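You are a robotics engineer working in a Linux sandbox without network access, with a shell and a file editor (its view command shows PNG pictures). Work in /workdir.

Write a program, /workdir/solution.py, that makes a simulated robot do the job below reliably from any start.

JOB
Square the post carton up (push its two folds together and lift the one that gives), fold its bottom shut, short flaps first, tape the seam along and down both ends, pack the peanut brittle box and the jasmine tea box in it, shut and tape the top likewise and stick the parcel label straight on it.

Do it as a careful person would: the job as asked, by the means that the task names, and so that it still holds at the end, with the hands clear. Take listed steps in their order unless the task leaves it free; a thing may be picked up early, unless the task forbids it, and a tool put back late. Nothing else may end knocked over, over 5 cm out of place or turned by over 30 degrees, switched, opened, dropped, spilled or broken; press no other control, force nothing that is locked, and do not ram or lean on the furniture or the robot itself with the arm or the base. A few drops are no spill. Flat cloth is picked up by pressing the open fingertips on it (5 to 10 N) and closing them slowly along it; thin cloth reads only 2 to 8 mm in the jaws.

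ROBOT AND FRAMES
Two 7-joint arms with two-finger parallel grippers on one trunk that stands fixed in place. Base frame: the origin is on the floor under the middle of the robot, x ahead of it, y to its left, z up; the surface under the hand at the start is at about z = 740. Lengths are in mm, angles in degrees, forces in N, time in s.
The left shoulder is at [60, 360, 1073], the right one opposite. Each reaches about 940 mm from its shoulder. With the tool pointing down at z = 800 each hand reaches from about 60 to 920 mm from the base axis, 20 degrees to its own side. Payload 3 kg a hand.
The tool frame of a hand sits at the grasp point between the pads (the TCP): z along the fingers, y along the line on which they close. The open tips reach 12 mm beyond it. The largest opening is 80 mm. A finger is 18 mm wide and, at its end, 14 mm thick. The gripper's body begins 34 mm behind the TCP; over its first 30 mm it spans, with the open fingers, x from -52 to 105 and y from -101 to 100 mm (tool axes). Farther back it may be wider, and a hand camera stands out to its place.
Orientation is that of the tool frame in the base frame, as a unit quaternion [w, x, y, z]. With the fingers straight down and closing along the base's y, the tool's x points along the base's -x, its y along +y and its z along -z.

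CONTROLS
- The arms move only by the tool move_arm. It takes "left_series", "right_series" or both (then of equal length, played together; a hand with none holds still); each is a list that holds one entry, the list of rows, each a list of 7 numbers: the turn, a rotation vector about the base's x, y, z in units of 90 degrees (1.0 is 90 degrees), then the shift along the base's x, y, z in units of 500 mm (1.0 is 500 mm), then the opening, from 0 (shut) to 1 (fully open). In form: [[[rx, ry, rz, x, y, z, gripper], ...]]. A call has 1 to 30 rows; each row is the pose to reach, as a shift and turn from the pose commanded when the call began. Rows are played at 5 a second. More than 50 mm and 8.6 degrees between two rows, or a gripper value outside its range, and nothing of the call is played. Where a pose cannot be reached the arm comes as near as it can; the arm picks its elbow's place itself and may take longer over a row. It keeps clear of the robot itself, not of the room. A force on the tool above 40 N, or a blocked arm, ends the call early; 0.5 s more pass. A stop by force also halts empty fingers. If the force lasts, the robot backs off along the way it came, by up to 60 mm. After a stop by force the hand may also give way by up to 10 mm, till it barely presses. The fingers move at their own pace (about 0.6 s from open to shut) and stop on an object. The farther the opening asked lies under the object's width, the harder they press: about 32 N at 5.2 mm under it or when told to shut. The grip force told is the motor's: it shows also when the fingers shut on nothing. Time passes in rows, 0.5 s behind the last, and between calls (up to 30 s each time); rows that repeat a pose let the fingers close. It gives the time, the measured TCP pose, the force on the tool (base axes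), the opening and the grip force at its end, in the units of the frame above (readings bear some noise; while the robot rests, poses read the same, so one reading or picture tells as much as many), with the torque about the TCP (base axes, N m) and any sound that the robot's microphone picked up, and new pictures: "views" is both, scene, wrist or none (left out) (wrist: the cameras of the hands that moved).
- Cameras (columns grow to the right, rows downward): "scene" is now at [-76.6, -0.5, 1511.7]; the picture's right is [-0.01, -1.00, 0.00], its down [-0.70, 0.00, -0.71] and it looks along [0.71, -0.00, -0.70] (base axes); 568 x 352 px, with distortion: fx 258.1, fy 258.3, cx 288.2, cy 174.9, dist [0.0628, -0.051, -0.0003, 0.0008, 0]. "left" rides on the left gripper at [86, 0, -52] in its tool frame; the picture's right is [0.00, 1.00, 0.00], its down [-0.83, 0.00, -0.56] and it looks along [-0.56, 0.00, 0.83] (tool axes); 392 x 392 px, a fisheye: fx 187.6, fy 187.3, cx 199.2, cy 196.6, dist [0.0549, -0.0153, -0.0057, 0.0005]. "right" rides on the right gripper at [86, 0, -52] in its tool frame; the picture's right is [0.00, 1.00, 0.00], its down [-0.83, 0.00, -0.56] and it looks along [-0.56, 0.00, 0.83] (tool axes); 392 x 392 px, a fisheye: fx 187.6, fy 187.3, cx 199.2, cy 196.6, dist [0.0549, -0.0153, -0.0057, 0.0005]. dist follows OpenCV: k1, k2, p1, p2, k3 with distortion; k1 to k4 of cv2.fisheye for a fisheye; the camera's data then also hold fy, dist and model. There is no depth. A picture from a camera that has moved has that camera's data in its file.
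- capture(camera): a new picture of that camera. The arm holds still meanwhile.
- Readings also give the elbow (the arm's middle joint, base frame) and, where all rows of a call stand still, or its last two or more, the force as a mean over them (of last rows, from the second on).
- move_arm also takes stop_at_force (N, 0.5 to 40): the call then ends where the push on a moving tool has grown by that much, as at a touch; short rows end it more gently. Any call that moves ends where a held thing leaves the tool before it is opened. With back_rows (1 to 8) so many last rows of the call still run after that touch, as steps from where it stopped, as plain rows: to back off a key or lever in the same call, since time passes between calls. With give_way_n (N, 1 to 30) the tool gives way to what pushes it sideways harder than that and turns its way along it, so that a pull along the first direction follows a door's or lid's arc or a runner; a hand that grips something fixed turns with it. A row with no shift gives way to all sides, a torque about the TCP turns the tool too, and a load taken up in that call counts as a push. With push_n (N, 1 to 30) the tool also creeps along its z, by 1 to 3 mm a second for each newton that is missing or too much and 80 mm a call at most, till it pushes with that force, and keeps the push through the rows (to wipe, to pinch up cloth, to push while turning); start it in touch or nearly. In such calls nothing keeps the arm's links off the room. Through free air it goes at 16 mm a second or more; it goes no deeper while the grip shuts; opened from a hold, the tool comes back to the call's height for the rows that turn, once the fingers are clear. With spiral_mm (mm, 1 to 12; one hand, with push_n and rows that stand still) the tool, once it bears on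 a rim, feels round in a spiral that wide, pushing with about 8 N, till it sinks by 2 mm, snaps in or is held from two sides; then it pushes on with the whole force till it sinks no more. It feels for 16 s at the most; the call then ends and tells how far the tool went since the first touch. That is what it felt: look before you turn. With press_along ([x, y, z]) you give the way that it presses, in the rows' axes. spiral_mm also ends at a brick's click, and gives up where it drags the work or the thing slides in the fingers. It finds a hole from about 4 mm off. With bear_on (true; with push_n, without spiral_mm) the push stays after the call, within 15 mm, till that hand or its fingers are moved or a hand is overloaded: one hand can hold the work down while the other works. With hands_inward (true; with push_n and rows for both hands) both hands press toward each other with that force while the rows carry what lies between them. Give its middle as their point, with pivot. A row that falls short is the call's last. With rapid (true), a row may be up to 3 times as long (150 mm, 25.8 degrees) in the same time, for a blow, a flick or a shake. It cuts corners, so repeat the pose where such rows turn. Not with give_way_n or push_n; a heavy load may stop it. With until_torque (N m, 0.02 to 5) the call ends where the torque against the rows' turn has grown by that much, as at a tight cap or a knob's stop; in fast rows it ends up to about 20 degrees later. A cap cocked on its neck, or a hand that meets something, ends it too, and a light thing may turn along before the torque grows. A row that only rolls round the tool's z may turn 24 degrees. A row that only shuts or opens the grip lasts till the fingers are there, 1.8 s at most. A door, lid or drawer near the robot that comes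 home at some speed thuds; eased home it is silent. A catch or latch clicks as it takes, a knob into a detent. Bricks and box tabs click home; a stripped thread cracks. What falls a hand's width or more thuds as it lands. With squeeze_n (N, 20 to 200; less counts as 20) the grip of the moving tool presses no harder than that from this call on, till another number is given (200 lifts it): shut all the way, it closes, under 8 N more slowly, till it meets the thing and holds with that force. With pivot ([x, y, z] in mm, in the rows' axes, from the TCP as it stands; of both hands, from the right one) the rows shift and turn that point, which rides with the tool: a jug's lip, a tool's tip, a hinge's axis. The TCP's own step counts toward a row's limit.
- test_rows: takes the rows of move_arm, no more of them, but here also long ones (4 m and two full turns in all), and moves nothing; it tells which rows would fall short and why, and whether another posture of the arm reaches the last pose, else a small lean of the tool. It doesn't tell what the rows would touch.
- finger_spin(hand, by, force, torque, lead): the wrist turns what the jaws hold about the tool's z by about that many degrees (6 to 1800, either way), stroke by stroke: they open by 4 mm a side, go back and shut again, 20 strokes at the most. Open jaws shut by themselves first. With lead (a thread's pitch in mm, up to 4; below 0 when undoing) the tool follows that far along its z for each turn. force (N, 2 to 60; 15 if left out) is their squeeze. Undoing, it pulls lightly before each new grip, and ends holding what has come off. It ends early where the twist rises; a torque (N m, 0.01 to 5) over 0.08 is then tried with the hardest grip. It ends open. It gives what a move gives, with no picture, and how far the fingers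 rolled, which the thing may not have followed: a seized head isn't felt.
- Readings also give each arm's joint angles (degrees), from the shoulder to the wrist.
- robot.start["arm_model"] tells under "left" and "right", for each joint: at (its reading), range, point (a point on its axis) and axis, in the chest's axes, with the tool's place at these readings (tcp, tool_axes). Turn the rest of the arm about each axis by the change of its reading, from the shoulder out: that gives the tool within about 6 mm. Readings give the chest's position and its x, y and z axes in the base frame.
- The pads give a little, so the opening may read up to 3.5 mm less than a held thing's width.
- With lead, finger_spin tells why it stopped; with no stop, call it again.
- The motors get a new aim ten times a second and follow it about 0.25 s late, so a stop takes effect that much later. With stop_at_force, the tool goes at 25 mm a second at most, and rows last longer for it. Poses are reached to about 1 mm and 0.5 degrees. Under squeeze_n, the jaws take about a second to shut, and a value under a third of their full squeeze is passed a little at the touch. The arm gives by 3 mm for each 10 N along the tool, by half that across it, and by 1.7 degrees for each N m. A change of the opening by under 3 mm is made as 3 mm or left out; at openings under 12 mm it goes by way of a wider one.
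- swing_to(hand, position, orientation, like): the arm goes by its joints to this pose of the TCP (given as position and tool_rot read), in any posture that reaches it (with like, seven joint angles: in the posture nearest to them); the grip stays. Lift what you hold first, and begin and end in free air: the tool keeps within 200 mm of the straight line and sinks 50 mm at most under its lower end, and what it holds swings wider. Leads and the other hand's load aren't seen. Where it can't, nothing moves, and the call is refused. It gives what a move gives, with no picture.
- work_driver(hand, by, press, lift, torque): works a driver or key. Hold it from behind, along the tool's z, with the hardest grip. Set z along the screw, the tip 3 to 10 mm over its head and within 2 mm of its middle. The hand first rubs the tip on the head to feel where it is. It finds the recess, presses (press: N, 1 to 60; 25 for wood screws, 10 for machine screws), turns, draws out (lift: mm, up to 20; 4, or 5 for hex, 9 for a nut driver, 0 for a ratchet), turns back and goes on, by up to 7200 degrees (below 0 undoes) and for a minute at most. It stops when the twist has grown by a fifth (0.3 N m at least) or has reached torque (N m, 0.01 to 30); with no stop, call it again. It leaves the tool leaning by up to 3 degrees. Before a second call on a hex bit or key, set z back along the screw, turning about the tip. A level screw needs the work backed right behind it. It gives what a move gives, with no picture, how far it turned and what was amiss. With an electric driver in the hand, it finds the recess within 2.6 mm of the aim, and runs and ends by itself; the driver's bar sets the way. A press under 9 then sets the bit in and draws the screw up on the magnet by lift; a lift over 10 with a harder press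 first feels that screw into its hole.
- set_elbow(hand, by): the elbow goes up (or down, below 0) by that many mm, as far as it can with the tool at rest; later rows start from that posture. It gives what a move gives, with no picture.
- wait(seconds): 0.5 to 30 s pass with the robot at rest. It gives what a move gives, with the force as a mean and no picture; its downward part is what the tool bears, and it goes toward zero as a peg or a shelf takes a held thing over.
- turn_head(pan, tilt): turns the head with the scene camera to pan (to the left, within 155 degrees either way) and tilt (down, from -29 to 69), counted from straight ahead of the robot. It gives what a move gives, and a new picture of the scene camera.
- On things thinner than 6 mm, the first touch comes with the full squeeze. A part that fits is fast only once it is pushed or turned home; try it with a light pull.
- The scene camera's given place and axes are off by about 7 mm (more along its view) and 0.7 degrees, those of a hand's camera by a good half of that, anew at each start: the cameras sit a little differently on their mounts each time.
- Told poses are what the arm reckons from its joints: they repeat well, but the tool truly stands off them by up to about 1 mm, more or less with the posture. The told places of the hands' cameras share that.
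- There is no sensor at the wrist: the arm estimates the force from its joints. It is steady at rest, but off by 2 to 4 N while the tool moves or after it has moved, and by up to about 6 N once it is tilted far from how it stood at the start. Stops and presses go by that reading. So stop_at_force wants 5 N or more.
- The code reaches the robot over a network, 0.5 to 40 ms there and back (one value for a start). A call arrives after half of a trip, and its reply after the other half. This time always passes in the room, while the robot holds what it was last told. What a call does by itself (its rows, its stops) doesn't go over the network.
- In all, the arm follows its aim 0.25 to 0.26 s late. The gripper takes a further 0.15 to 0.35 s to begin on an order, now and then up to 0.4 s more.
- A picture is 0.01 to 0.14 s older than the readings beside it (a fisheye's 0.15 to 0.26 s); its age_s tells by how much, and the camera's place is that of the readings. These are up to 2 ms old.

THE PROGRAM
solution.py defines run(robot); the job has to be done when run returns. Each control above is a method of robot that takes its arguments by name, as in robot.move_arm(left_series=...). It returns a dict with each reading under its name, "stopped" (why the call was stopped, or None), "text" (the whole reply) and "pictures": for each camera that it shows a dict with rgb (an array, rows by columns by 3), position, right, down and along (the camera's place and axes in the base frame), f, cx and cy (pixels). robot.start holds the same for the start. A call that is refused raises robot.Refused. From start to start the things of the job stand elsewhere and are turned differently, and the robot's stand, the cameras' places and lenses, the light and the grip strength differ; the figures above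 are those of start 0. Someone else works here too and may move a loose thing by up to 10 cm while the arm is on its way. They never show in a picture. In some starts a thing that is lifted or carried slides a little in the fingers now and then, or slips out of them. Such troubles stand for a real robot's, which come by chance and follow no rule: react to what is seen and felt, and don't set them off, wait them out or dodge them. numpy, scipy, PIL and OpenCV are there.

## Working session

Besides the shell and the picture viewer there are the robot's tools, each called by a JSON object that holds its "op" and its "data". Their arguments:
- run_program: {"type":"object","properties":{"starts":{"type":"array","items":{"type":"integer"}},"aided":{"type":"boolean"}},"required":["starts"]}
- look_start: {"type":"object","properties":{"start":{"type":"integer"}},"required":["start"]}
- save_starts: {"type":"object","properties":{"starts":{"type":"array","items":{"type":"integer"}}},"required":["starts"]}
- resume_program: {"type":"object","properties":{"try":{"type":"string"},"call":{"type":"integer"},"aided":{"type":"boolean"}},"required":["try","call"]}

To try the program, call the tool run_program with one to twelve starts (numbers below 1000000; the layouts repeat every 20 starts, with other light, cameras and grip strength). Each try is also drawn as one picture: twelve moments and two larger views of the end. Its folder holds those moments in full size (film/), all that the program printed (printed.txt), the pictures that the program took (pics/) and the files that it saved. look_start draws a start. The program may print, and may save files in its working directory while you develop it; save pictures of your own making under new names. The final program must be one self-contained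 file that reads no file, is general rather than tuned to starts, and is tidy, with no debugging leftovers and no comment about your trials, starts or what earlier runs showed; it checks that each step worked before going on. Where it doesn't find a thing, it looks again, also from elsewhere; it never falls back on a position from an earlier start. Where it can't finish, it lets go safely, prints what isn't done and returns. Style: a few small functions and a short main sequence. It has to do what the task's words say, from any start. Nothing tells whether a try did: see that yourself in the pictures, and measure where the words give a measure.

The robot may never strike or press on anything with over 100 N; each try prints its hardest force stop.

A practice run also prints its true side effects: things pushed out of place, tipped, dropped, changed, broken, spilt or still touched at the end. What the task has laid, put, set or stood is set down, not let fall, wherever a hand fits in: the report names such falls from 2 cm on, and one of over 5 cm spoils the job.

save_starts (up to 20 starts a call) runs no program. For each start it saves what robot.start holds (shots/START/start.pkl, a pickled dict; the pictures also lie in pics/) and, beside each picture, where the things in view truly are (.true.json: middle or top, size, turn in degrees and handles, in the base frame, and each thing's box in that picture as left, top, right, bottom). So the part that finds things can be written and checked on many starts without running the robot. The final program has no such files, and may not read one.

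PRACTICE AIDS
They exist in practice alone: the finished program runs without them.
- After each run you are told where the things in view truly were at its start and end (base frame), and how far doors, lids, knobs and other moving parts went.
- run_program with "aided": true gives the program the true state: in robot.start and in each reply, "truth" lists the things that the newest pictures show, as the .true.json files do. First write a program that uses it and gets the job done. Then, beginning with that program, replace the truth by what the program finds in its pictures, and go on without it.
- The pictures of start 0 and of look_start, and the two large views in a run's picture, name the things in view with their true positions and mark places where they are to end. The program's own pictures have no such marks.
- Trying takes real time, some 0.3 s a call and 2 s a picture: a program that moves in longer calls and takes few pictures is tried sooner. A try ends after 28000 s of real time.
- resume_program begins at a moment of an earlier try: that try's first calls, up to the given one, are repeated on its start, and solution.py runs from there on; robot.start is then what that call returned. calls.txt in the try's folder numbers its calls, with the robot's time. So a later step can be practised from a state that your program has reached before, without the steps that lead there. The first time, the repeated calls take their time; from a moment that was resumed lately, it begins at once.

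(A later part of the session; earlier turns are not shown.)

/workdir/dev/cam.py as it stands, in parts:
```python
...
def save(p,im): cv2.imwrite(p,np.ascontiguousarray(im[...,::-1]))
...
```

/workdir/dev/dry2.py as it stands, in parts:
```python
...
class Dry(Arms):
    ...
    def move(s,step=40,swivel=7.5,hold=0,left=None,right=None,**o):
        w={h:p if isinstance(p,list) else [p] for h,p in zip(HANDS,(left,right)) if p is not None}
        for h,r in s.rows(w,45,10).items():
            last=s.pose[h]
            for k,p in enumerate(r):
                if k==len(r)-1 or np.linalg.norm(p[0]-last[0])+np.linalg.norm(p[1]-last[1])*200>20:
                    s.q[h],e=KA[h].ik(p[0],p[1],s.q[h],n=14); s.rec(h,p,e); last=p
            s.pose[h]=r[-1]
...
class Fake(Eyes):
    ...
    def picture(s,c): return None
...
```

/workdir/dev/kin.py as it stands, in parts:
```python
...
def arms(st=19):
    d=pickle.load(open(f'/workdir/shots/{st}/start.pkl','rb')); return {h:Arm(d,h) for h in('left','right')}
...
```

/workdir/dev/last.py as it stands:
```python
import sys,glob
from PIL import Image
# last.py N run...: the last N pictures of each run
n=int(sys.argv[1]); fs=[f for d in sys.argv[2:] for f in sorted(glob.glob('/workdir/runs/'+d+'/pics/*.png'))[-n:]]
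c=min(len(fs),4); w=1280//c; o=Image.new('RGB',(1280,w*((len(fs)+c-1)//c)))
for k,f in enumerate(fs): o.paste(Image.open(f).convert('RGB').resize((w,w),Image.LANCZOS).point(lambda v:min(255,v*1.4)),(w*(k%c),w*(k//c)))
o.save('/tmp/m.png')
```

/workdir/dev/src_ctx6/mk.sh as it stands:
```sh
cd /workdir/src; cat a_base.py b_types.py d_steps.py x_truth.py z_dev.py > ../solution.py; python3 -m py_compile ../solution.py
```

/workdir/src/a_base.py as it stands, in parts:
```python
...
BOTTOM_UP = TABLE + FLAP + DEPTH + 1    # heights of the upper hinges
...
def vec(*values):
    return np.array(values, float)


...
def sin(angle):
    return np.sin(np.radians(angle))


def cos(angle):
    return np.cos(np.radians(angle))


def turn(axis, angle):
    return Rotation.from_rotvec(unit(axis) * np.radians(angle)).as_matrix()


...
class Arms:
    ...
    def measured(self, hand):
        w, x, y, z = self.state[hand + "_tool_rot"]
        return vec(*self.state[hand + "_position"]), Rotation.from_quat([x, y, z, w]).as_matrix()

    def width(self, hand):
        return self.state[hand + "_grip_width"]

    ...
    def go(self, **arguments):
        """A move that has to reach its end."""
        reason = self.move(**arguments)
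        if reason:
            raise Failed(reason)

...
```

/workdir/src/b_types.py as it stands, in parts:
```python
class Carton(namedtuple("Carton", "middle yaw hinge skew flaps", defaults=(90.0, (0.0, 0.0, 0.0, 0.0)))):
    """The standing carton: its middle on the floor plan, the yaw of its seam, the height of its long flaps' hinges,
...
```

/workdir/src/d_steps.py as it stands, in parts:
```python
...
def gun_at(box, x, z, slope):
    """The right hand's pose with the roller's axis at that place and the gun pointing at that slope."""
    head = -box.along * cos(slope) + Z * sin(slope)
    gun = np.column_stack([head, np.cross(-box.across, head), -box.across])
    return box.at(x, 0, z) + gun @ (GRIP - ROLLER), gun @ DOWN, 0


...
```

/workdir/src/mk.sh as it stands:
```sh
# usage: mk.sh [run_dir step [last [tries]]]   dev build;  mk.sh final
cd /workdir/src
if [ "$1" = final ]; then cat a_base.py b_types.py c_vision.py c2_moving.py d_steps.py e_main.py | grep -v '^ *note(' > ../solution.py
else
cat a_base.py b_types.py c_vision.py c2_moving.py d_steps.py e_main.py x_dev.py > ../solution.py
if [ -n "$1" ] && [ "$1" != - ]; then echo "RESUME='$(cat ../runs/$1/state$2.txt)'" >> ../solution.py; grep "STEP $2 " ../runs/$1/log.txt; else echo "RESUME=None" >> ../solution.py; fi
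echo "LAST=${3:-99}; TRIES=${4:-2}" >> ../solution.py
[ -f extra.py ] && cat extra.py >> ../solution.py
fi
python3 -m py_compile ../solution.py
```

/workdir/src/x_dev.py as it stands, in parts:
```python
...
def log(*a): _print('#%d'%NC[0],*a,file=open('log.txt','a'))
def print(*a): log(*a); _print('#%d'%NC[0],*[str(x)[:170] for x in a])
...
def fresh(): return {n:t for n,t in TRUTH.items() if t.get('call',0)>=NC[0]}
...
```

```bash
cd /workdir/runs; grep -h " goods (" 07[3-7]*/log.txt | sed 's/array//; s/  */ /g' | cut -c1-70 | tr '\n' ';'; echo; grep -c . 084_start29/calls.txt; ls 084_start29/pics | tr '\n' ' '; python3 - <<'E'
from PIL import Image
import glob
fs=sorted(glob.glob('/workdir/runs/084_start29/pics/*.png'))[-10:]
fs=[fs[k] for k in(0,1,2,3,6,7,8,9)]; print(fs)
o=Image.new('RGB',(1568,784))
for k,f in enumerate(fs): o.paste(Image.open(f).convert('RGB').point(lambda v:min(255,v*1.4)),(392*(k%4),392*(k//4)))
o.save('/tmp/m.png')
E
```

```text
#41 goods (([12.9, -0.7, 18.9]), 0) 48.8;#58 goods (([-41.4, -3.3, 15.2]), 0) 46.5;#302 goods (([-20.1, -0.3, 6.4]), 0) 48.5;#306 goods (([-20.9, -0.4, 6.5]), 0) 48.5;#331 goods (([-21.6, 0. , 7.7]), 0) 45.5;#335 goods (([-21.3, 0.2, 7.5]), 0) 45.5;#48 goods (([ 1.2, 0.2, 16.1]), 0) 45.5;#43 goods (([-6.2, 0.2, 13.2]), 0) 49.2;#289 goods (([-18.8, -0. , 7.3]), 0) 47.5;#293 goods (([-19.4, 0.4, 7.2]), 0) 47.5;#320 goods (([-18.6, -0. , 8.1]), 0) 47.3;#324 goods (([-18.3, 0.8, 8.4]), 0) 47.3;#41 goods (([-33.6, 0.5, 15.8]), 0) 48.6;#319 goods (([-20.2, -0.4, 6.6]), 0) 48.6;#323 goods (([-20. , -0.3, 6.3]), 0) 48.6;#41 goods (([-7. , 0.5, 14.2]), 0) 48.5;#68 goods (([20. , 1.5, 23.3]), 0) 47.6;#363 goods (([-22.4, -0.3, 5.5]), 0) 48.4;#369 goods (([-21.3, -0.2, 5.8]), 0) 48.4;#392 goods (([-19.5, -0.3, 8.9]), 0) 46.5;#396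 goods (([-18.9, -0.1, 9.3]), 0) 46.5;#48 goods (([ 0.8, 0.1, 15.3]), 0) 45.3 20.0;#43 goods (([-5.6, -0. , 14.2]), 0) 46.8 18.6;#292 goods (([-5.5, 0.5, 16.3]), 0) 46.8 18.6;#296 goods (([-5.9, 0.3, 16.2]), 0) 46.8 17.8;#319 goods (([-9.9, -0.5, 16.4]), 0) 46.3 18.5;#323 goods (([-9.2, 0.8, 16.4]), 0) 46.3 19.3;#41 goods (([-33.5, 0.1, 15.7]), 0) 48.6 16.6;#341 goods (([-8.2, -0.1, 15. ]), 0) 48.6 14.9;#345 goods (([-8. , -0. , 15.1]), 0) 48.6 14.8;#368 goods (([-11.4, -0.3, 16.8]), 0) 46.7 16.1;#372 goods (([-11.6, -0.1, 17.5]), 0) 46.7 16.2;
271
000_left.json 000_left.png 000_right.json 000_right.png 000_scene.json 000_scene.png 001_scene.json 001_scene.png 007_scene.json 007_scene.png 008_left.json 008_left.png 009_right.json 009_right.png 012_right.json 012_right.png 016_right.json 016_right.png 019_right.json 019_right.png 025_left.json 025_left.png 029_left.json 029_left.png 032_left.json 032_left.png 036_scene.json 036_scene.png 037_scene.json 037_scene.png 039_right.json 039_right.png 053_left.json 053_left.png 055_left.json 055_left.png 064_right.json 064_right.png 077_right.json 077_right.png 110_right.json 110_right.png 112_right.json 112_right.png 131_right.json 131_right.png 133_right.json 133_right.png 141_right.json 141_right.png 149_right.json 149_right.png 157_right.json 157_right.png 165_right.json 165_right.png 167_right.json 167_right.png 182_right.json 182_right.png 190_right.json 190_right.png 199_right.json 199_right.png 203_right.json 203_right.png 210_right.json 210_right.png 233_right.json 233_right.png 246_right.json 246_right.png 249_right.json 249_right.png 255_right.json 255_right.png 263_right.json 263_right.png 268_right.json 268_right.png 274_right.json 274_right.png 297_right.json 297_right.png 309_right.json 309_right.png 313_right.json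 313_right.png ['/workdir/runs/084_start29/pics/233_right.png', '/workdir/runs/084_start29/pics/246_right.png', '/workdir/runs/084_start29/pics/249_right.png', '/workdir/runs/084_start29/pics/255_right.png', '/workdir/runs/084_start29/pics/274_right.png', '/workdir/runs/084_start29/pics/297_right.png', '/workdir/runs/084_start29/pics/309_right.png', '/workdir/runs/084_start29/pics/313_right.png']
```

View /tmp/m.png

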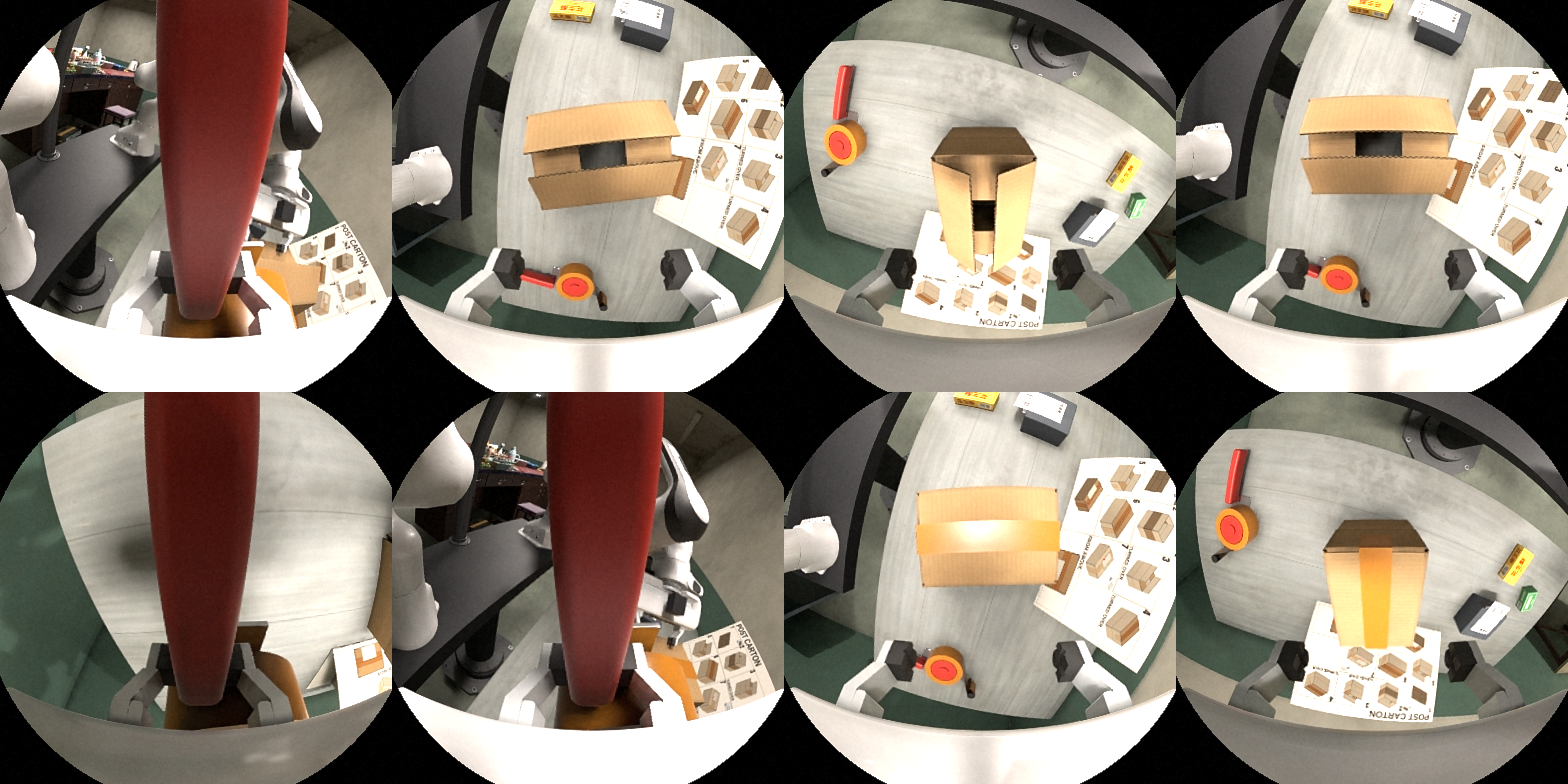

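```bash
cd /workdir/runs; sed -n 208,216p 084_start29/calls.txt; cat > ../src/extra.py <<'E'
def job(arms,eyes):
    def shot(t):
        s=arms.state; log(t,arms.width('right'),(vec(*s['right_wrist_force'])@turn(Z,eyes.box.yaw)),s['right_moment'][1],s['left_wrist_force'])
    def exp():
        arms.pose={'left':(*arms.measured('left'),40),'right':(*arms.measured('right'),0)}
        box=eyes.box=Carton(vec(532.9,-217.5,0),9.5,BOTTOM_UP,90,(90,)*4); shot('top')
        for x in range(128,94,-3):
            arms.move(right=[gun_at(box, x, -52, -100)], step=3, hold=3); shot(x)
        arms.picture('right'); arms.picture('scene'); log(fresh())
        for z in -40,-25,-10:
            arms.move(right=[gun_at(box, 98, z, -100)], step=4, hold=2); shot(z)
    for k in range(5): yield 'a',None
    yield 'exp',exp
E
cd ../src; sh mk.sh 084_start29 5 99 1; python3 - <<'E'
from PIL import Image
im=Image.open('/workdir/runs/084_start29/pics/313_right.png').convert('RGB').crop((130,100,270,240)).resize((700,700),Image.NEAREST).point(lambda v:min(255,v*2)); im.save('/tmp/m.png')
E
```

```text
208 420.4 s capture
209 423.1 s swing_to
210 424.2 s move_arm
211 424.2 s capture
212 425.7 s wait
213 427.7 s swing_to
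214 430.7 s swing_to
215 431.8 s move_arm
216 431.8 s capture
#106 STEP 5 shut and tape the bottom
```

View /tmp/m.png

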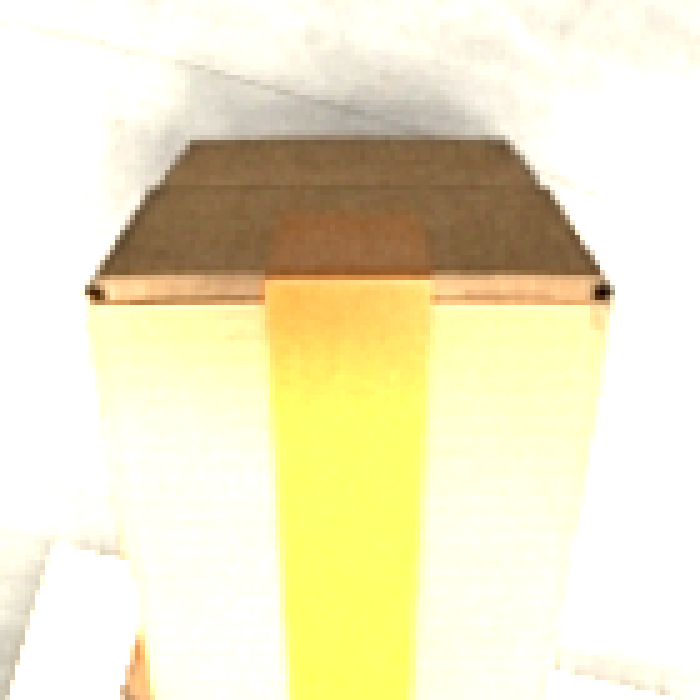

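{"op": "resume_program", "data": {"try": "084_start29", "call": 178, "aided": true}}

```text
start 29: the program ran to its end; ended at 355 s after 17 calls; force stops 0; side effects: pc carton back bottom is still touched; pc carton front bottom is still touched; pc gun is still touched; picture: runs/085_start29/film.png
truly, at the start (base frame, mm): post carton middle [569.0, -109.0, 742.0], turned -100.0 degrees; peanut brittle box middle [418.0, 150.0, 758.0], turned 177.0 degrees; post carton inside top [525.0, -101.0, 818.0], turned -100.0 degrees; jasmine tea box middle [503.0, 292.0, 760.0], turned -157.0 degrees; parcel label middle [584.0, 135.0, 815.0], turned -94.0 degrees; post carton back top flap middle [630.0, -273.0, 751.0], turned to 0.0 degrees (shut 90.0, open 0.0); post carton back wall middle [542.0, -257.0, 751.0], turned to 178.0 degrees (shut 90.0, open 0.0); post carton back bottom flap middle [455.0, -241.0, 751.0], turned to 0.0 degrees (shut 90.0, open 0.0); post carton front top flap middle [656.0, -125.0, 742.0], turned to 0.0 degrees (shut 90.0, open 0.0); leaflet middle [824.0, -150.0, 873.0], turned -92.0 degrees; post carton left top flap middle [659.0, -90.0, 748.0], turned to 0.0 degrees (shut 90.0, open 0.0); post carton left wall middle [575.0, -75.0, 748.0], turned to 2.0 degrees (shut 90.0, open 0.0); red tape gun middle [499.0, -435.0, 769.0], turned -6.0 degrees; post carton front bottom flap middle [482.0, -93.0, 742.0], turned to 0.0 degrees (shut 90.0, open 0.0); post carton left bottom flap middle [492.0, -59.0, 748.0], turned to 0.0 degrees (shut 90.0, open 0.0); label feeder middle [610.0, 133.0, 777.0], turned -94.0 degrees
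truly, at the end (base frame, mm): post carton middle [547.0, -293.0, 866.0], turned 10.0 degrees; peanut brittle box middle [418.0, 150.0, 758.0], turned 177.0 degrees; jasmine tea box middle [503.0, 292.0, 760.0], turned -157.0 degrees; parcel label middle [584.0, 135.0, 815.0], turned -94.0 degrees; post carton left bottom flap middle [461.0, -230.0, 913.0], turned to 90.0 degrees (shut 90.0, open 0.0); red tape gun middle [659.0, -190.0, 1058.0], turned 35.0 degrees; post carton left wall middle [423.0, -237.0, 866.0], turned to 89.9 degrees (shut 90.0, open 0.0); post carton front bottom flap middle [540.0, -256.0, 917.0], turned to 90.3 degrees (shut 90.0, open 0.0); post carton back bottom flap middle [527.0, -180.0, 917.0], turned to 90.3 degrees (shut 90.0, open 0.0); post carton back wall middle [520.0, -142.0, 866.0], turned to 90.1 degrees (shut 90.0, open 0.0); post carton left top flap middle [423.0, -237.0, 781.0], turned to 0.0 degrees (shut 90.0, open 0.0); post carton front top flap middle [547.0, -293.0, 778.0], turned to 1.2 degrees (shut 90.0, open 0.0); post carton back top flap middle [520.0, -142.0, 778.0], turned to 0.5 degrees (shut 90.0, open 0.0); leaflet middle [824.0, -150.0, 873.0], turned -92.0 degrees; label feeder middle [610.0, 133.0, 777.0], turned -94.0 degrees
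truly, parts that move: post carton back top flap turns from 90 (shut) to 0 (open) degrees: 0 at the start, -1.6 to 2.5 on the way, 0.5 at the end; post carton back wall turns from 90 (shut) to 0 (open) degrees: 178 at the start, 47.1 to 178 on the way, 90.1 at the end; post carton back bottom flap turns from 90 (shut) to 0 (open) degrees: 0 at the start, -2.1 to 90.3 on the way, 90.3 at the end; post carton front top flap turns from 90 (shut) to 0 (open) degrees: 0 at the start, 0 to 3 on the way, 1.2 at the end; post carton left top flap turns from 90 (shut) to 0 (open) degrees: 0 at the start, 0 to 0 on the way, 0 at the end; post carton left wall turns from 90 (shut) to 0 (open) degrees: 2 at the start, 2 to 132.9 on the way, 89.9 at the end; post carton front bottom flap turns from 90 (shut) to 0 (open) degrees: 0 at the start, -1.5 to 90.3 on the way, 90.3 at the end; post carton left bottom flap turns from 90 (shut) to 0 (open) degrees: 0 at the start, 0 to 123.7 on the way, 90 at the end
#123 DONE 354.9
```

```bash
cd /workdir/runs; cat 085_start29/log.txt | cut -c1-700
```

```text
#106 STEP 5 exp
#106 top 21.8 [ 0.2  1.2 -4.1] 0.06 [-0.5, 0.2, 21.5]
#107 128 21.8 [ 0.4  0.6 -4.2] 0.16 [-0.5, 0.2, 21.9]
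#108 125 21.8 [ 2.6  1.9 -2.8] -0.2 [-0.5, 0.3, 21.9]
#109 122 21.8 [ 4.7  1.5 -3.9] -0.43 [-0.5, 0.3, 21.9]
#110 119 22.2 [ 5.6  1.1 -4.2] -0.57 [-0.6, 0.4, 21.9]
#111 116 22.6 [ 5.5  1.3 -3.9] -0.53 [-0.5, 0.3, 21.9]
#112 113 22.6 [ 5.3  2.  -4.6] -0.54 [-0.6, 0.3, 21.9]
#113 110 23.0 [ 5.3  2.  -4.7] -0.52 [-0.5, 0.4, 21.9]
#114 107 23.4 [ 6.7 -0.1 -2.7] -0.51 [-0.7, 0.3, 22.1]
#115 104 23.8 [ 7.8  0.9 -3. ] -0.58 [-0.6, 0.3, 21.9]
#116 101 24.2 [ 7.7  2.  -3.5] -0.42 [-0.7, 0.3, 22.0]
#117 98 24.6 [ 8.2  0.4 -2.5] -0.44 [-0.6, 0.3, 21.9]
#118 95 25.0 [ 7.5  2.  -2. ] -0.57 [-0.7, 0.3, 21.9]
#120 {'post carton': {'name': 'post carton', 'centre': [546.0, -294.0, 867.0], 'size': [220.0, 101.0, 4.0], 'yaw': 10.0, 'tilt': 90, 'foot_top_z': [816.0, 918.0], 'call': 120}, 'peanut brittle box': {'name': 'peanut brittle box', 'centre': [418.0, 150.0, 758.0], 'size': [110.0, 52.0, 36.0], 'yaw': 177.0, 'tilt': 0, 'foot_top_z': [740.0, 776.0], 'call': 120}, 'post carton inside': {'name': 'post carton inside', 'top': [533.0, -218.0, 912.0], 'size': [208.0, 138.0], 'yaw': 10.0, 'call': 120}, 'jasmine tea box': {'name': 'jasmine tea box', 'centre': [503.0, 292.0, 760.0], 'size': [80.0, 50.0, 40.0], 'yaw': -157.0, 'tilt': 0, 'foot_top_z': [740.0, 780.0], 'call': 120}, 'parcel label': {'name': '
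#121 -40 24.6 [ 2.4  0.9 -6.8] -0.33 [-0.8, 0.3, 22.5]
#122 -25 24.6 [ 3.2  1.2 -5.3] -0.39 [-0.8, 0.3, 22.2]
#123 -10 24.6 [ 2.8 -0.6 -6.6] -0.29 [-0.8, 0.3, 22.2]
#123 DONE 354.9
```

```bash
cd /workdir/runs; cat > ../src/extra.py <<'E'
def job(arms,eyes):
    def shot(t):
        s=arms.state; log(t,arms.width('right'),(vec(*s['right_wrist_force'])@turn(Z,eyes.box.yaw)),s['right_moment'][1],s['left_wrist_force'])
    def exp():
        arms.pose={'left':(*arms.measured('left'),40),'right':(*arms.measured('right'),0)}
        box=eyes.box=Carton(vec(532.9,-217.5,0),9.5,BOTTOM_UP,90,(90,)*4); shot('top')
        for x0,x1,st in (115,115,3),(120,109,3),(115,115,12):
            arms.go(right=gun_at(box, x0, -52, -100), step=st, hold=3); shot('in')
            arms.go(right=[gun_at(box, x1, -4, -100), gun_at(box, x1-1, 5, -101), gun_at(box, x1-6, 10, -104), gun_at(box, x1-15, 10.5, -109),
                   gun_at(box, 60, 9, -118)], step=4, swivel=2, hold=1); shot('up'); arms.picture('left')
            if abs(arms.state['right_wrist_force'][0])>30: break
            arms.go(right=[gun_at(box, 60, 25, -118), gun_at(box, 138, 25, -100), gun_at(box, 138, -52, -100)], step=20,hold=1); shot('back')
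    for k in range(5): yield 'a',None
    yield 'exp',exp
E
cd ../src; sh mk.sh 084_start29 5 99 1
```

```text
#106 STEP 5 shut and tape the bottom
```

{"op": "resume_program", "data": {"try": "084_start29", "call": 178}}

```text
start 29: the program ran to its end; ended at 378 s after 15 calls; force stops 0; side effects: pc carton back bottom is still touched; pc carton front bottom is still touched; pc gun is still touched; picture: runs/086_start29/film.png
truly, at the start (base frame, mm): post carton middle [569.0, -109.0, 742.0], turned -100.0 degrees; peanut brittle box middle [418.0, 150.0, 758.0], turned 177.0 degrees; post carton inside top [525.0, -101.0, 818.0], turned -100.0 degrees; jasmine tea box middle [503.0, 292.0, 760.0], turned -157.0 degrees; parcel label middle [584.0, 135.0, 815.0], turned -94.0 degrees; post carton back top flap middle [630.0, -273.0, 751.0], turned to 0.0 degrees (shut 90.0, open 0.0); post carton back wall middle [542.0, -257.0, 751.0], turned to 178.0 degrees (shut 90.0, open 0.0); post carton back bottom flap middle [455.0, -241.0, 751.0], turned to 0.0 degrees (shut 90.0, open 0.0); post carton front top flap middle [656.0, -125.0, 742.0], turned to 0.0 degrees (shut 90.0, open 0.0); leaflet middle [824.0, -150.0, 873.0], turned -92.0 degrees; post carton left top flap middle [659.0, -90.0, 748.0], turned to 0.0 degrees (shut 90.0, open 0.0); post carton left wall middle [575.0, -75.0, 748.0], turned to 2.0 degrees (shut 90.0, open 0.0); red tape gun middle [499.0, -435.0, 769.0], turned -6.0 degrees; post carton front bottom flap middle [482.0, -93.0, 742.0], turned to 0.0 degrees (shut 90.0, open 0.0); post carton left bottom flap middle [492.0, -59.0, 748.0], turned to 0.0 degrees (shut 90.0, open 0.0); label feeder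 middle [610.0, 133.0, 777.0], turned -94.0 degrees
truly, at the end (base frame, mm): post carton middle [547.0, -293.0, 866.0], turned 10.0 degrees; peanut brittle box middle [418.0, 150.0, 758.0], turned 177.0 degrees; post carton inside top [534.0, -218.0, 911.0], turned 10.0 degrees; jasmine tea box middle [503.0, 292.0, 760.0], turned -157.0 degrees; parcel label middle [584.0, 135.0, 815.0], turned -94.0 degrees; post carton left bottom flap middle [461.0, -230.0, 913.0], turned to 90.0 degrees (shut 90.0, open 0.0); red tape gun middle [693.0, -184.0, 1013.0], turned 53.0 degrees; post carton left wall middle [423.0, -237.0, 866.0], turned to 89.9 degrees (shut 90.0, open 0.0); post carton front bottom flap middle [540.0, -256.0, 917.0], turned to 90.3 degrees (shut 90.0, open 0.0); post carton back bottom flap middle [527.0, -179.0, 917.0], turned to 90.3 degrees (shut 90.0, open 0.0); post carton back wall middle [520.0, -142.0, 866.0], turned to 90.1 degrees (shut 90.0, open 0.0); post carton right bottom flap middle [606.0, -205.0, 913.0], turned to 90.0 degrees (shut 90.0, open 0.0); post carton left top flap middle [424.0, -237.0, 781.0], turned to 0.0 degrees (shut 90.0, open 0.0); post carton right wall middle [644.0, -198.0, 866.0], turned to 89.9 degrees (shut 90.0, open 0.0); post carton right top flap middle [644.0, -198.0, 782.0], turned to 0.0 degrees (shut 90.0, open 0.0); leaflet middle [824.0, -150.0, 873.0], turned -92.0 degrees
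truly, parts that move: post carton back top flap turns from 90 (shut) to 0 (open) degrees: 0 at the start, 0 to 0 on the way, 0 at the end; post carton back wall turns from 90 (shut) to 0 (open) degrees: 178 at the start, 90.1 to 178 on the way, 90.1 at the end; post carton back bottom flap turns from 90 (shut) to 0 (open) degrees: 0 at the start, 0 to 90.3 on the way, 90.3 at the end; post carton front top flap turns from 90 (shut) to 0 (open) degrees: 0 at the start, 0 to 1.2 on the way, 1 at the end; post carton left top flap turns from 90 (shut) to 0 (open) degrees: 0 at the start, 0 to 0 on the way, 0 at the end; post carton left wall turns from 90 (shut) to 0 (open) degrees: 2 at the start, 2 to 89.9 on the way, 89.9 at the end; post carton front bottom flap turns from 90 (shut) to 0 (open) degrees: 0 at the start, 0 to 90.3 on the way, 90.3 at the end; post carton left bottom flap turns from 90 (shut) to 0 (open) degrees: 0 at the start, 0 to 90 on the way, 90 at the end
#121 DONE 377.9
```

```bash
cd /workdir/runs; cat 086_start29/log.txt | cut -c1-200; python3 ../dev/last.py 3 086_start29
```

```text
#106 STEP 5 exp
#106 top 21.8 [ 0.2  1.2 -4.1] 0.06 [-0.5, 0.2, 21.5]
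#107 in 22.6 [ 4.4  1.  -5.5] -0.52 [-0.6, 0.2, 21.9]
#109 up 21.8 [2.3 0.4 4.6] -0.49 [-1.8, 0.0, 21.4]
#111 back 21.8 [-0.8 -0.7 -2.8] 0.12 [-2.3, 1.4, 22.3]
#112 in 22.2 [ 5.6 -0.8 -3.6] -0.5 [-2.4, 1.4, 22.3]
#114 up 22.6 [ 0.6 -0.   3.4] -0.38 [-2.7, 1.4, 21.1]
#116 back 21.8 [ 0.4  0.3 -4.5] 0.26 [-3.9, 1.0, 22.8]
#117 in 22.6 [ 5.5 -1.6 -3.9] -0.44 [-3.4, 0.9, 22.6]
#119 up 22.6 [1.  0.2 3.7] -0.43 [-3.0, 0.6, 22.9]
#121 back 21.8 [ 0.  -2.1 -3.5] 0.09 [-2.4, 1.6, 20.5]
#121 DONE 377.9
```

View /tmp/m.png

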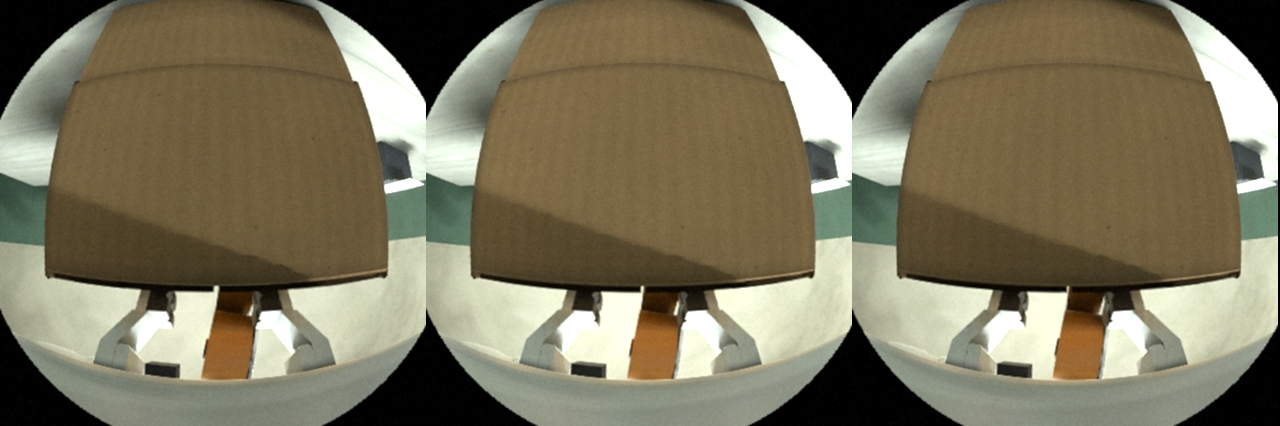

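View /workdir/runs/086_start29/film.png

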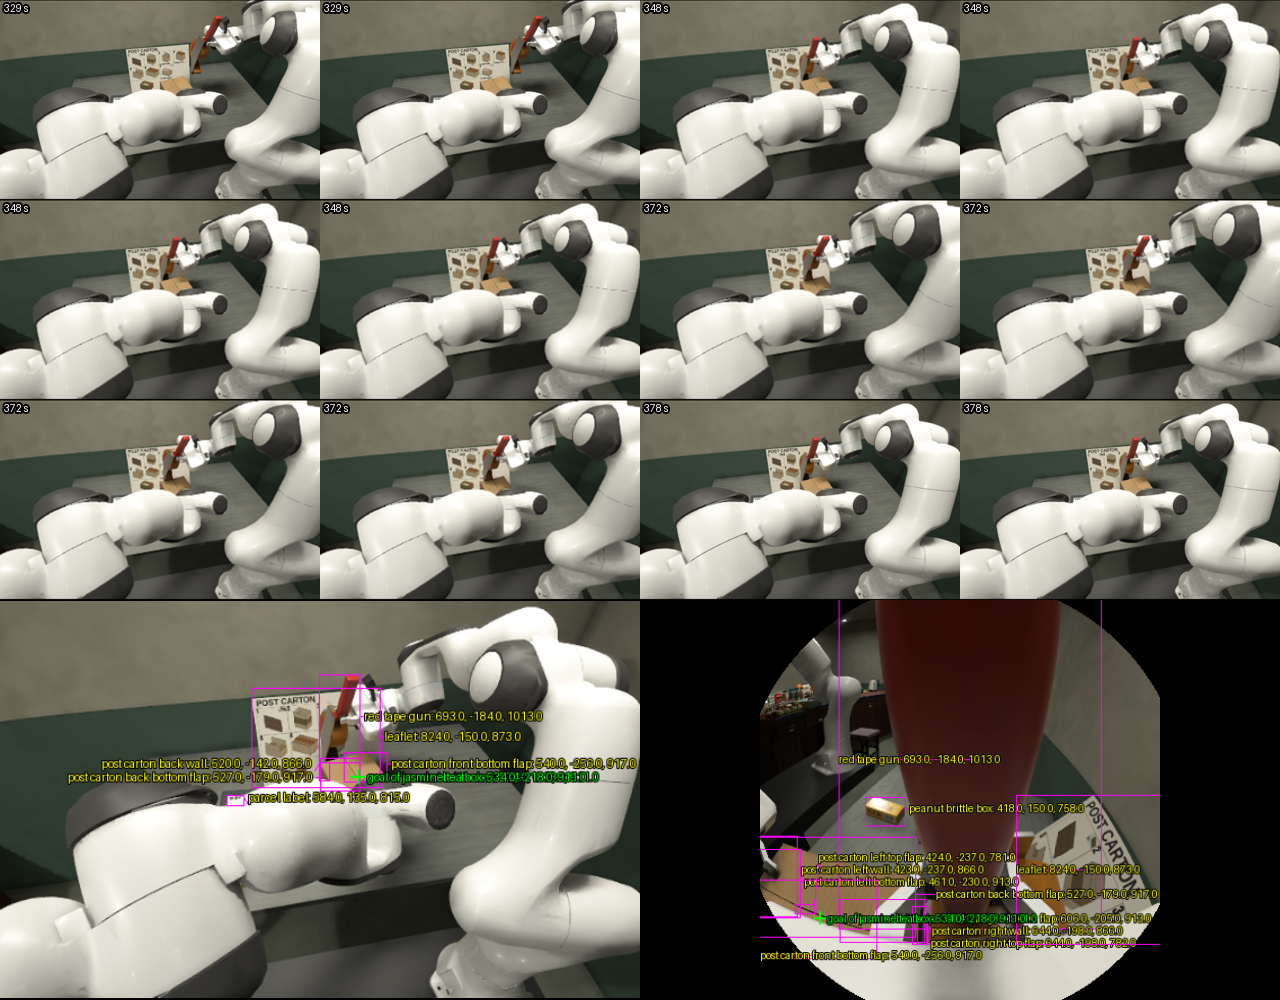

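```bash
cd /workdir/runs; ls 086_start29/film; python3 - <<'E'
from PIL import Image
import glob
fs=sorted(glob.glob('/workdir/runs/086_start29/film/*.png'))
fs=[f for f in fs if Image.open(f).size[0]>500]; print(len(fs),Image.open(fs[0]).size)
o=Image.new('RGB',(1440,1080))
for k,f in enumerate(fs[:12]): o.paste(Image.open(f).convert('RGB').crop((270,100,360,190)).resize((360,360),Image.LANCZOS),(360*(k%4),360*(k//4)))
o.save('/tmp/m.png')
E
```

```text
00_329s.png
01_329s.png
02_348s.png
03_348s.png
04_348s.png
05_348s.png
06_372s.png
07_372s.png
08_372s.png
09_372s.png
10_378s.png
11_378s.png
12 (640, 400)
```

View /tmp/m.png

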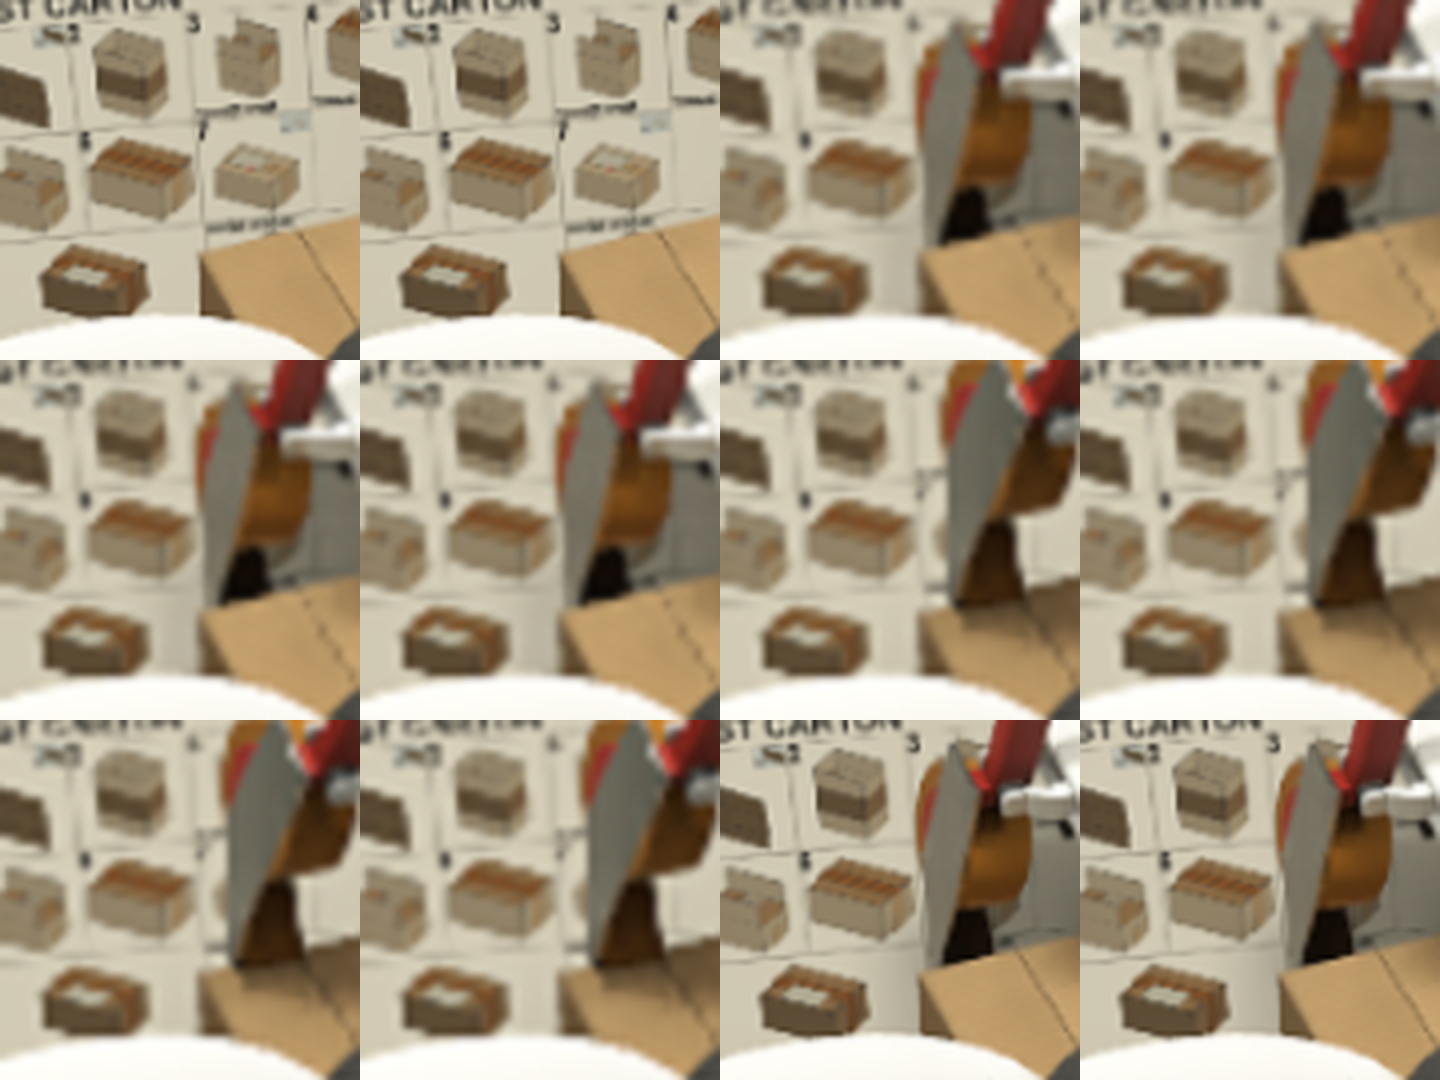

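```bash
cd /workdir/runs; for d in 084_start29 084_start38 084_start37 077_start21 077_start29 077_start30; do for n in $(grep " gun (.*, [0-3])" $d/log.txt | cut -d' ' -f1 | tr -d '#'); do echo "$d $(grep "^#$n " $d/log.txt | sed 's/array//; s/  */ /g')"; awk -v n=$n '$1>n+1 && $1<n+6' $d/joints.txt | sed 's/ L .* R \[[^]]*\]//; s/move_arm//' | tr '\n' ' '; echo; done; done
```

```text
084_start29 #176 gun (([-33.1, 17.7, 1.1]), 1) 21.8 20.8
178  [671, -193, 1042] F[0, 0, -5] w21.8   179  [650, -198, 1042] F[5, 1, -5] w22.2   180  [591, -207, 1103] F[1, 0, 3] w22.2   181  [550, -214, 1097] F[2, 0, 3] w22.2   
084_start29 #234 gun (([-32.4, 17. , -0.5]), 1) 21.8 21.0
236  [684, -189, 1043] F[-1, 0, -4] w21.8   237  [663, -196, 1043] F[4, 2, -4] w22.2   238  [606, -212, 1103] F[1, 1, 2] w22.2   239  [566, -224, 1098] F[2, 1, 3] w22.2   
084_start38 #179 gun (([-31.8, 17.3, 0.4]), 0) 21.8 23.6
181  [729, -236, 1042] F[0, 3, -4] w21.8   182  [707, -237, 1042] F[4, 1, -6] w22.2   183  [648, -238, 1103] F[0, 3, 2] w22.2   184  [606, -240, 1097] F[1, 3, 3] w22.2   
084_start37 #194 gun (([-31. , 16.9, -0.4]), 0) 21.8 44.0
196  [720, -227, 1042] F[0, 0, -2] w21.8   197  [699, -230, 1043] F[7, 0, 0] w21.8   198  [639, -234, 1102] F[1, -1, 3] w21.8   199  [598, -238, 1097] F[1, -3, 4] w21.8   
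077_start21 #185 gun (([-31.6, 17.8, -0.4]), 1) 22.0 21.6
187  [658, -221, 1042] F[3, 0, 0] w22.0   188  [637, -222, 1042] F[8, 0, 0] w22.2   189  [577, -224, 1103] F[4, 0, 10] w22.1   190  [536, -227, 1097] F[3, 0, 9] w22.1   
077_start21 #234 gun (([-32.2, 17.1, 0.1]), 1) 22.0 22.4
236  [696, -192, 1043] F[2, -1, 1] w22.0   237  [675, -197, 1043] F[8, -1, 0] w22.3   238  [617, -210, 1103] F[4, -1, 10] w22.0   239  [576, -220, 1098] F[3, -2, 10] w22.0   
077_start29 #190 gun (([-32.7, 17.6, 1.1]), 1) 21.8 21.0
192  [678, -205, 1041] F[-1, 0, -4] w21.8   193  [657, -207, 1042] F[6, 0, -3] w22.2   194  [598, -211, 1103] F[2, 0, 3] w22.2   195  [556, -214, 1098] F[1, 1, 4] w22.2   
077_start29 #250 gun (([-32.7, 17.1, -0.2]), 0) 21.8 21.6
252  [678, -203, 1041] F[0, 0, -6] w21.8   253  [656, -206, 1042] F[4, 0, -5] w22.2   254  [598, -209, 1103] F[2, 0, 3] w22.2   255  [555, -213, 1097] F[1, -1, 2] w22.2   
077_start30 #191 gun (([-32.1, 17.4, -1.1]), 0) 21.8 27.2
193  [724, -223, 1042] F[-3, 0, -4] w21.8   194  [702, -224, 1042] F[2, 1, -4] w22.1   195  [643, -231, 1103] F[0, 0, 4] w22.1   196  [602, -235, 1097] F[-1, 1, 5] w22.1   
077_start30 #243 gun (([-31.8, 17.5, 1.6]), 3) 21.8 27.3
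245  [723, -222, 1042] F[-3, 0, -3] w21.8   246  [702, -224, 1043] F[2, 0, -3] w22.1   247  [642, -230, 1103] F[-1, 0, 2] w22.1   248  [601, -235, 1097] F[-2, 2, 3] w22.1   
077_start30 #513 gun (([-31.8, 17.3, 0. ]), 0) 21.8 27.1
515  [735, -222, 968] F[-3, 1, -3] w21.8   516  [714, -224, 969] F[2, 1, -4] w22.4   517  [654, -230, 1029] F[-1, 0, 4] w22.1   518  [613, -235, 1023] F[0, 1, 3] w22.1   
```

```bash
cd /workdir/runs; cat 07*/joints.txt 08*/joints.txt | grep -o "\[[\"'].*" | sort | uniq -c | sort -rn | head; cat > ../src/extra.py <<'E'
def job(arms,eyes):
    def shot(t):
        s=arms.state; log(t,arms.width('right'),(vec(*s['right_wrist_force'])@turn(Z,eyes.box.yaw)),s['right_moment'][1],s['left_wrist_force']); arms.picture('scene')
    def exp():
        arms.pose={'left':(*arms.measured('left'),80),'right':(*arms.measured('right'),0)}
        box=eyes.box=Carton(vec(532.9,-217.5,0),9.5,BOTTOM_UP,90,(90,)*4); shot('top')
        for a in [(0, 6, -130), (-95, 5, -137), (-108, 8, -139)]+[(-113 - 14 * sin(a), 12 * cos(a) + 1, -140 - a / 3) for a in np.linspace(15, 90, 6)]:
            arms.move(right=gun_at(box,*a), step=4, swivel=2, hold=1); shot(vec(*a))
        log(arms.state['text'])
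    for k in range(5): yield 'a',None
    yield 'exp',exp
E
cd ../src; sh mk.sh 084_start29 5 99 1
```

```text
#106 STEP 5 shut and tape the bottom
```

{"op": "resume_program", "data": {"try": "084_start29", "call": 187}}

```text
start 29: the program ran to its end; ended at 386 s after 19 calls; force stops 0; side effects: pc carton back bottom is still touched; pc gun is still touched; picture: runs/087_start29/film.png
truly, at the start (base frame, mm): post carton middle [569.0, -109.0, 742.0], turned -100.0 degrees; peanut brittle box middle [418.0, 150.0, 758.0], turned 177.0 degrees; post carton inside top [525.0, -101.0, 818.0], turned -100.0 degrees; jasmine tea box middle [503.0, 292.0, 760.0], turned -157.0 degrees; parcel label middle [584.0, 135.0, 815.0], turned -94.0 degrees; post carton back top flap middle [630.0, -273.0, 751.0], turned to 0.0 degrees (shut 90.0, open 0.0); post carton back wall middle [542.0, -257.0, 751.0], turned to 178.0 degrees (shut 90.0, open 0.0); post carton back bottom flap middle [455.0, -241.0, 751.0], turned to 0.0 degrees (shut 90.0, open 0.0); post carton front top flap middle [656.0, -125.0, 742.0], turned to 0.0 degrees (shut 90.0, open 0.0); leaflet middle [824.0, -150.0, 873.0], turned -92.0 degrees; post carton left top flap middle [659.0, -90.0, 748.0], turned to 0.0 degrees (shut 90.0, open 0.0); post carton left wall middle [575.0, -75.0, 748.0], turned to 2.0 degrees (shut 90.0, open 0.0); red tape gun middle [499.0, -435.0, 769.0], turned -6.0 degrees; post carton front bottom flap middle [482.0, -93.0, 742.0], turned to 0.0 degrees (shut 90.0, open 0.0); post carton left bottom flap middle [492.0, -59.0, 748.0], turned to 0.0 degrees (shut 90.0, open 0.0); label feeder middle [610.0, 133.0, 777.0], turned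 -94.0 degrees
truly, at the end (base frame, mm): post carton middle [543.0, -288.0, 866.0], turned 8.0 degrees; peanut brittle box middle [418.0, 150.0, 758.0], turned 177.0 degrees; post carton inside top [532.0, -212.0, 911.0], turned 8.0 degrees; jasmine tea box middle [503.0, 292.0, 760.0], turned -157.0 degrees; parcel label middle [584.0, 135.0, 815.0], turned -94.0 degrees; post carton back bottom flap middle [525.0, -173.0, 917.0], turned to 90.3 degrees (shut 90.0, open 0.0); red tape gun middle [289.0, -255.0, 977.0], turned 15.0 degrees; post carton back wall middle [520.0, -136.0, 866.0], turned to 89.5 degrees (shut 90.0, open 0.0); post carton right bottom flap middle [605.0, -201.0, 913.0], turned to 90.0 degrees (shut 90.0, open 0.0); post carton left bottom flap middle [459.0, -222.0, 913.0], turned to 90.0 degrees (shut 90.0, open 0.0); post carton front bottom flap middle [539.0, -259.0, 942.0], turned to 49.7 degrees (shut 90.0, open 0.0); post carton right wall middle [642.0, -195.0, 866.0], turned to 90.5 degrees (shut 90.0, open 0.0); post carton left wall middle [421.0, -228.0, 866.0], turned to 90.5 degrees (shut 90.0, open 0.0); post carton back top flap middle [520.0, -138.0, 778.0], turned to 2.8 degrees (shut 90.0, open 0.0); post carton right top flap middle [642.0, -196.0, 781.0], turned to 0.0 degrees (shut 90.0, open 0.0); post carton left top flap middle [421.0, -228.0, 781.0], turned to 0.0 degrees (shut 90.0, open 0.0)
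truly, parts that move: post carton back top flap turns from 90 (shut) to 0 (open) degrees: 0 at the start, 0 to 2.9 on the way, 2.8 at the end; post carton back wall turns from 90 (shut) to 0 (open) degrees: 178 at the start, 89.5 to 178 on the way, 89.5 at the end; post carton back bottom flap turns from 90 (shut) to 0 (open) degrees: 0 at the start, 0 to 90.3 on the way, 90.3 at the end; post carton front top flap turns from 90 (shut) to 0 (open) degrees: 0 at the start, -0.8 to 2.3 on the way, -0.8 at the end; post carton left top flap turns from 90 (shut) to 0 (open) degrees: 0 at the start, 0 to 0 on the way, 0 at the end; post carton left wall turns from 90 (shut) to 0 (open) degrees: 2 at the start, 2 to 90.5 on the way, 90.5 at the end; post carton front bottom flap turns from 90 (shut) to 0 (open) degrees: 0 at the start, 0 to 90.3 on the way, 49.7 at the end; post carton left bottom flap turns from 90 (shut) to 0 (open) degrees: 0 at the start, 0 to 90 on the way, 90 at the end
#125 DONE 386.1
```

```bash
cd /workdir/runs; cat 087_start29/log.txt | cut -c1-200 | head -30; python3 - <<'E'
from PIL import Image
import glob
fs=sorted(glob.glob('/workdir/runs/087_start29/pics/*scene.png'))[-10:]
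o=Image.new('RGB',(1500,900))
for k,f in enumerate(fs): o.paste(Image.open(f).convert('RGB').crop((270,80,370,230)).resize((300,450),Image.LANCZOS),(300*(k%5),450*(k//5)))
o.save('/tmp/m.png')
E
```

```text
#106 STEP 5 exp
#106 top 22.2 [ 0.3 -0.9  6.8] -0.37 [-2.0, -1.4, 22.9]
#108 [   0.    6. -130.] 23.4 [ 2.5 -0.4  4. ] -0.48 [-3.4, -1.4, 23.6]
#110 [ -95.    5. -137.] 23.4 [ 2.  -0.1  2.4] -0.39 [-2.5, -0.7, 23.4]
#112 [-108.    8. -139.] 23.0 [0.4 0.1 0.1] -0.18 [-2.2, -0.2, 23.1]
#114 [-116.6   12.6 -145. ] 21.8 [ 0.6  1.1 -4.9] 0.36 [-1.5, -0.6, 23.7]
#116 [-120.    11.4 -150. ] 21.8 [ 0.3  1.7 -3. ] 0.19 [-1.7, -0.7, 24.2]
#118 [-122.9    9.5 -155. ] 24.2 [ 3.8  0.1 -1.7] 0.58 [-1.3, -0.7, 24.6]
#120 [-125.1    7.  -160. ] 28.9 [ 5.3  0.4 -1.8] 0.87 [-1.1, -1.2, 24.9]
#122 [-126.5    4.1 -165. ] 32.4 [ 7.5  1.5 -3.1] 0.91 [-1.4, -0.2, 23.7]
#124 [-127.    1. -170.] 26.5 [-1.2  1.  -4.2] 0.2 [-1.4, -0.4, 24.0]
#125 time_s: 386.1
left_position: [534.8, -154.8, 933.1]
left_tool_rot: [0.297, 0.596, 0.702, -0.251]
left_wrist_force: [-1.4, -0.4, 24.0]
left_still pressing with: 24
left_moment: [-0.11, 0.07, 0.12]
left_grip_width: 80.0
left_gripper_force: 0.0
left_joint angles: [52.5, 27.7, -6.1, 108.5, 84.9, 25.5, -107.1]
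left_elbow: [201.0, 191.1, 1314.9]
right_position: [244.4, -265.9, 979.0]
right_tool_rot: [-0.129, 0.01, 0.706, 0.696]
right_wrist_force: [-1.3, 0.8, -4.2]
right_moment: [0.03, 0.2, -0.02]
right_grip_width: 26.5
right_gripper_force: 21.2
right_joint angles: [-32.5, -10.6, 2.5, 171.3, 52.1, 102.6, -63.8]
right_elbow: [81.0, -369.0, 1399.1]
right joints allow a turn about the tool's z of: [180.0, -140.0]
```

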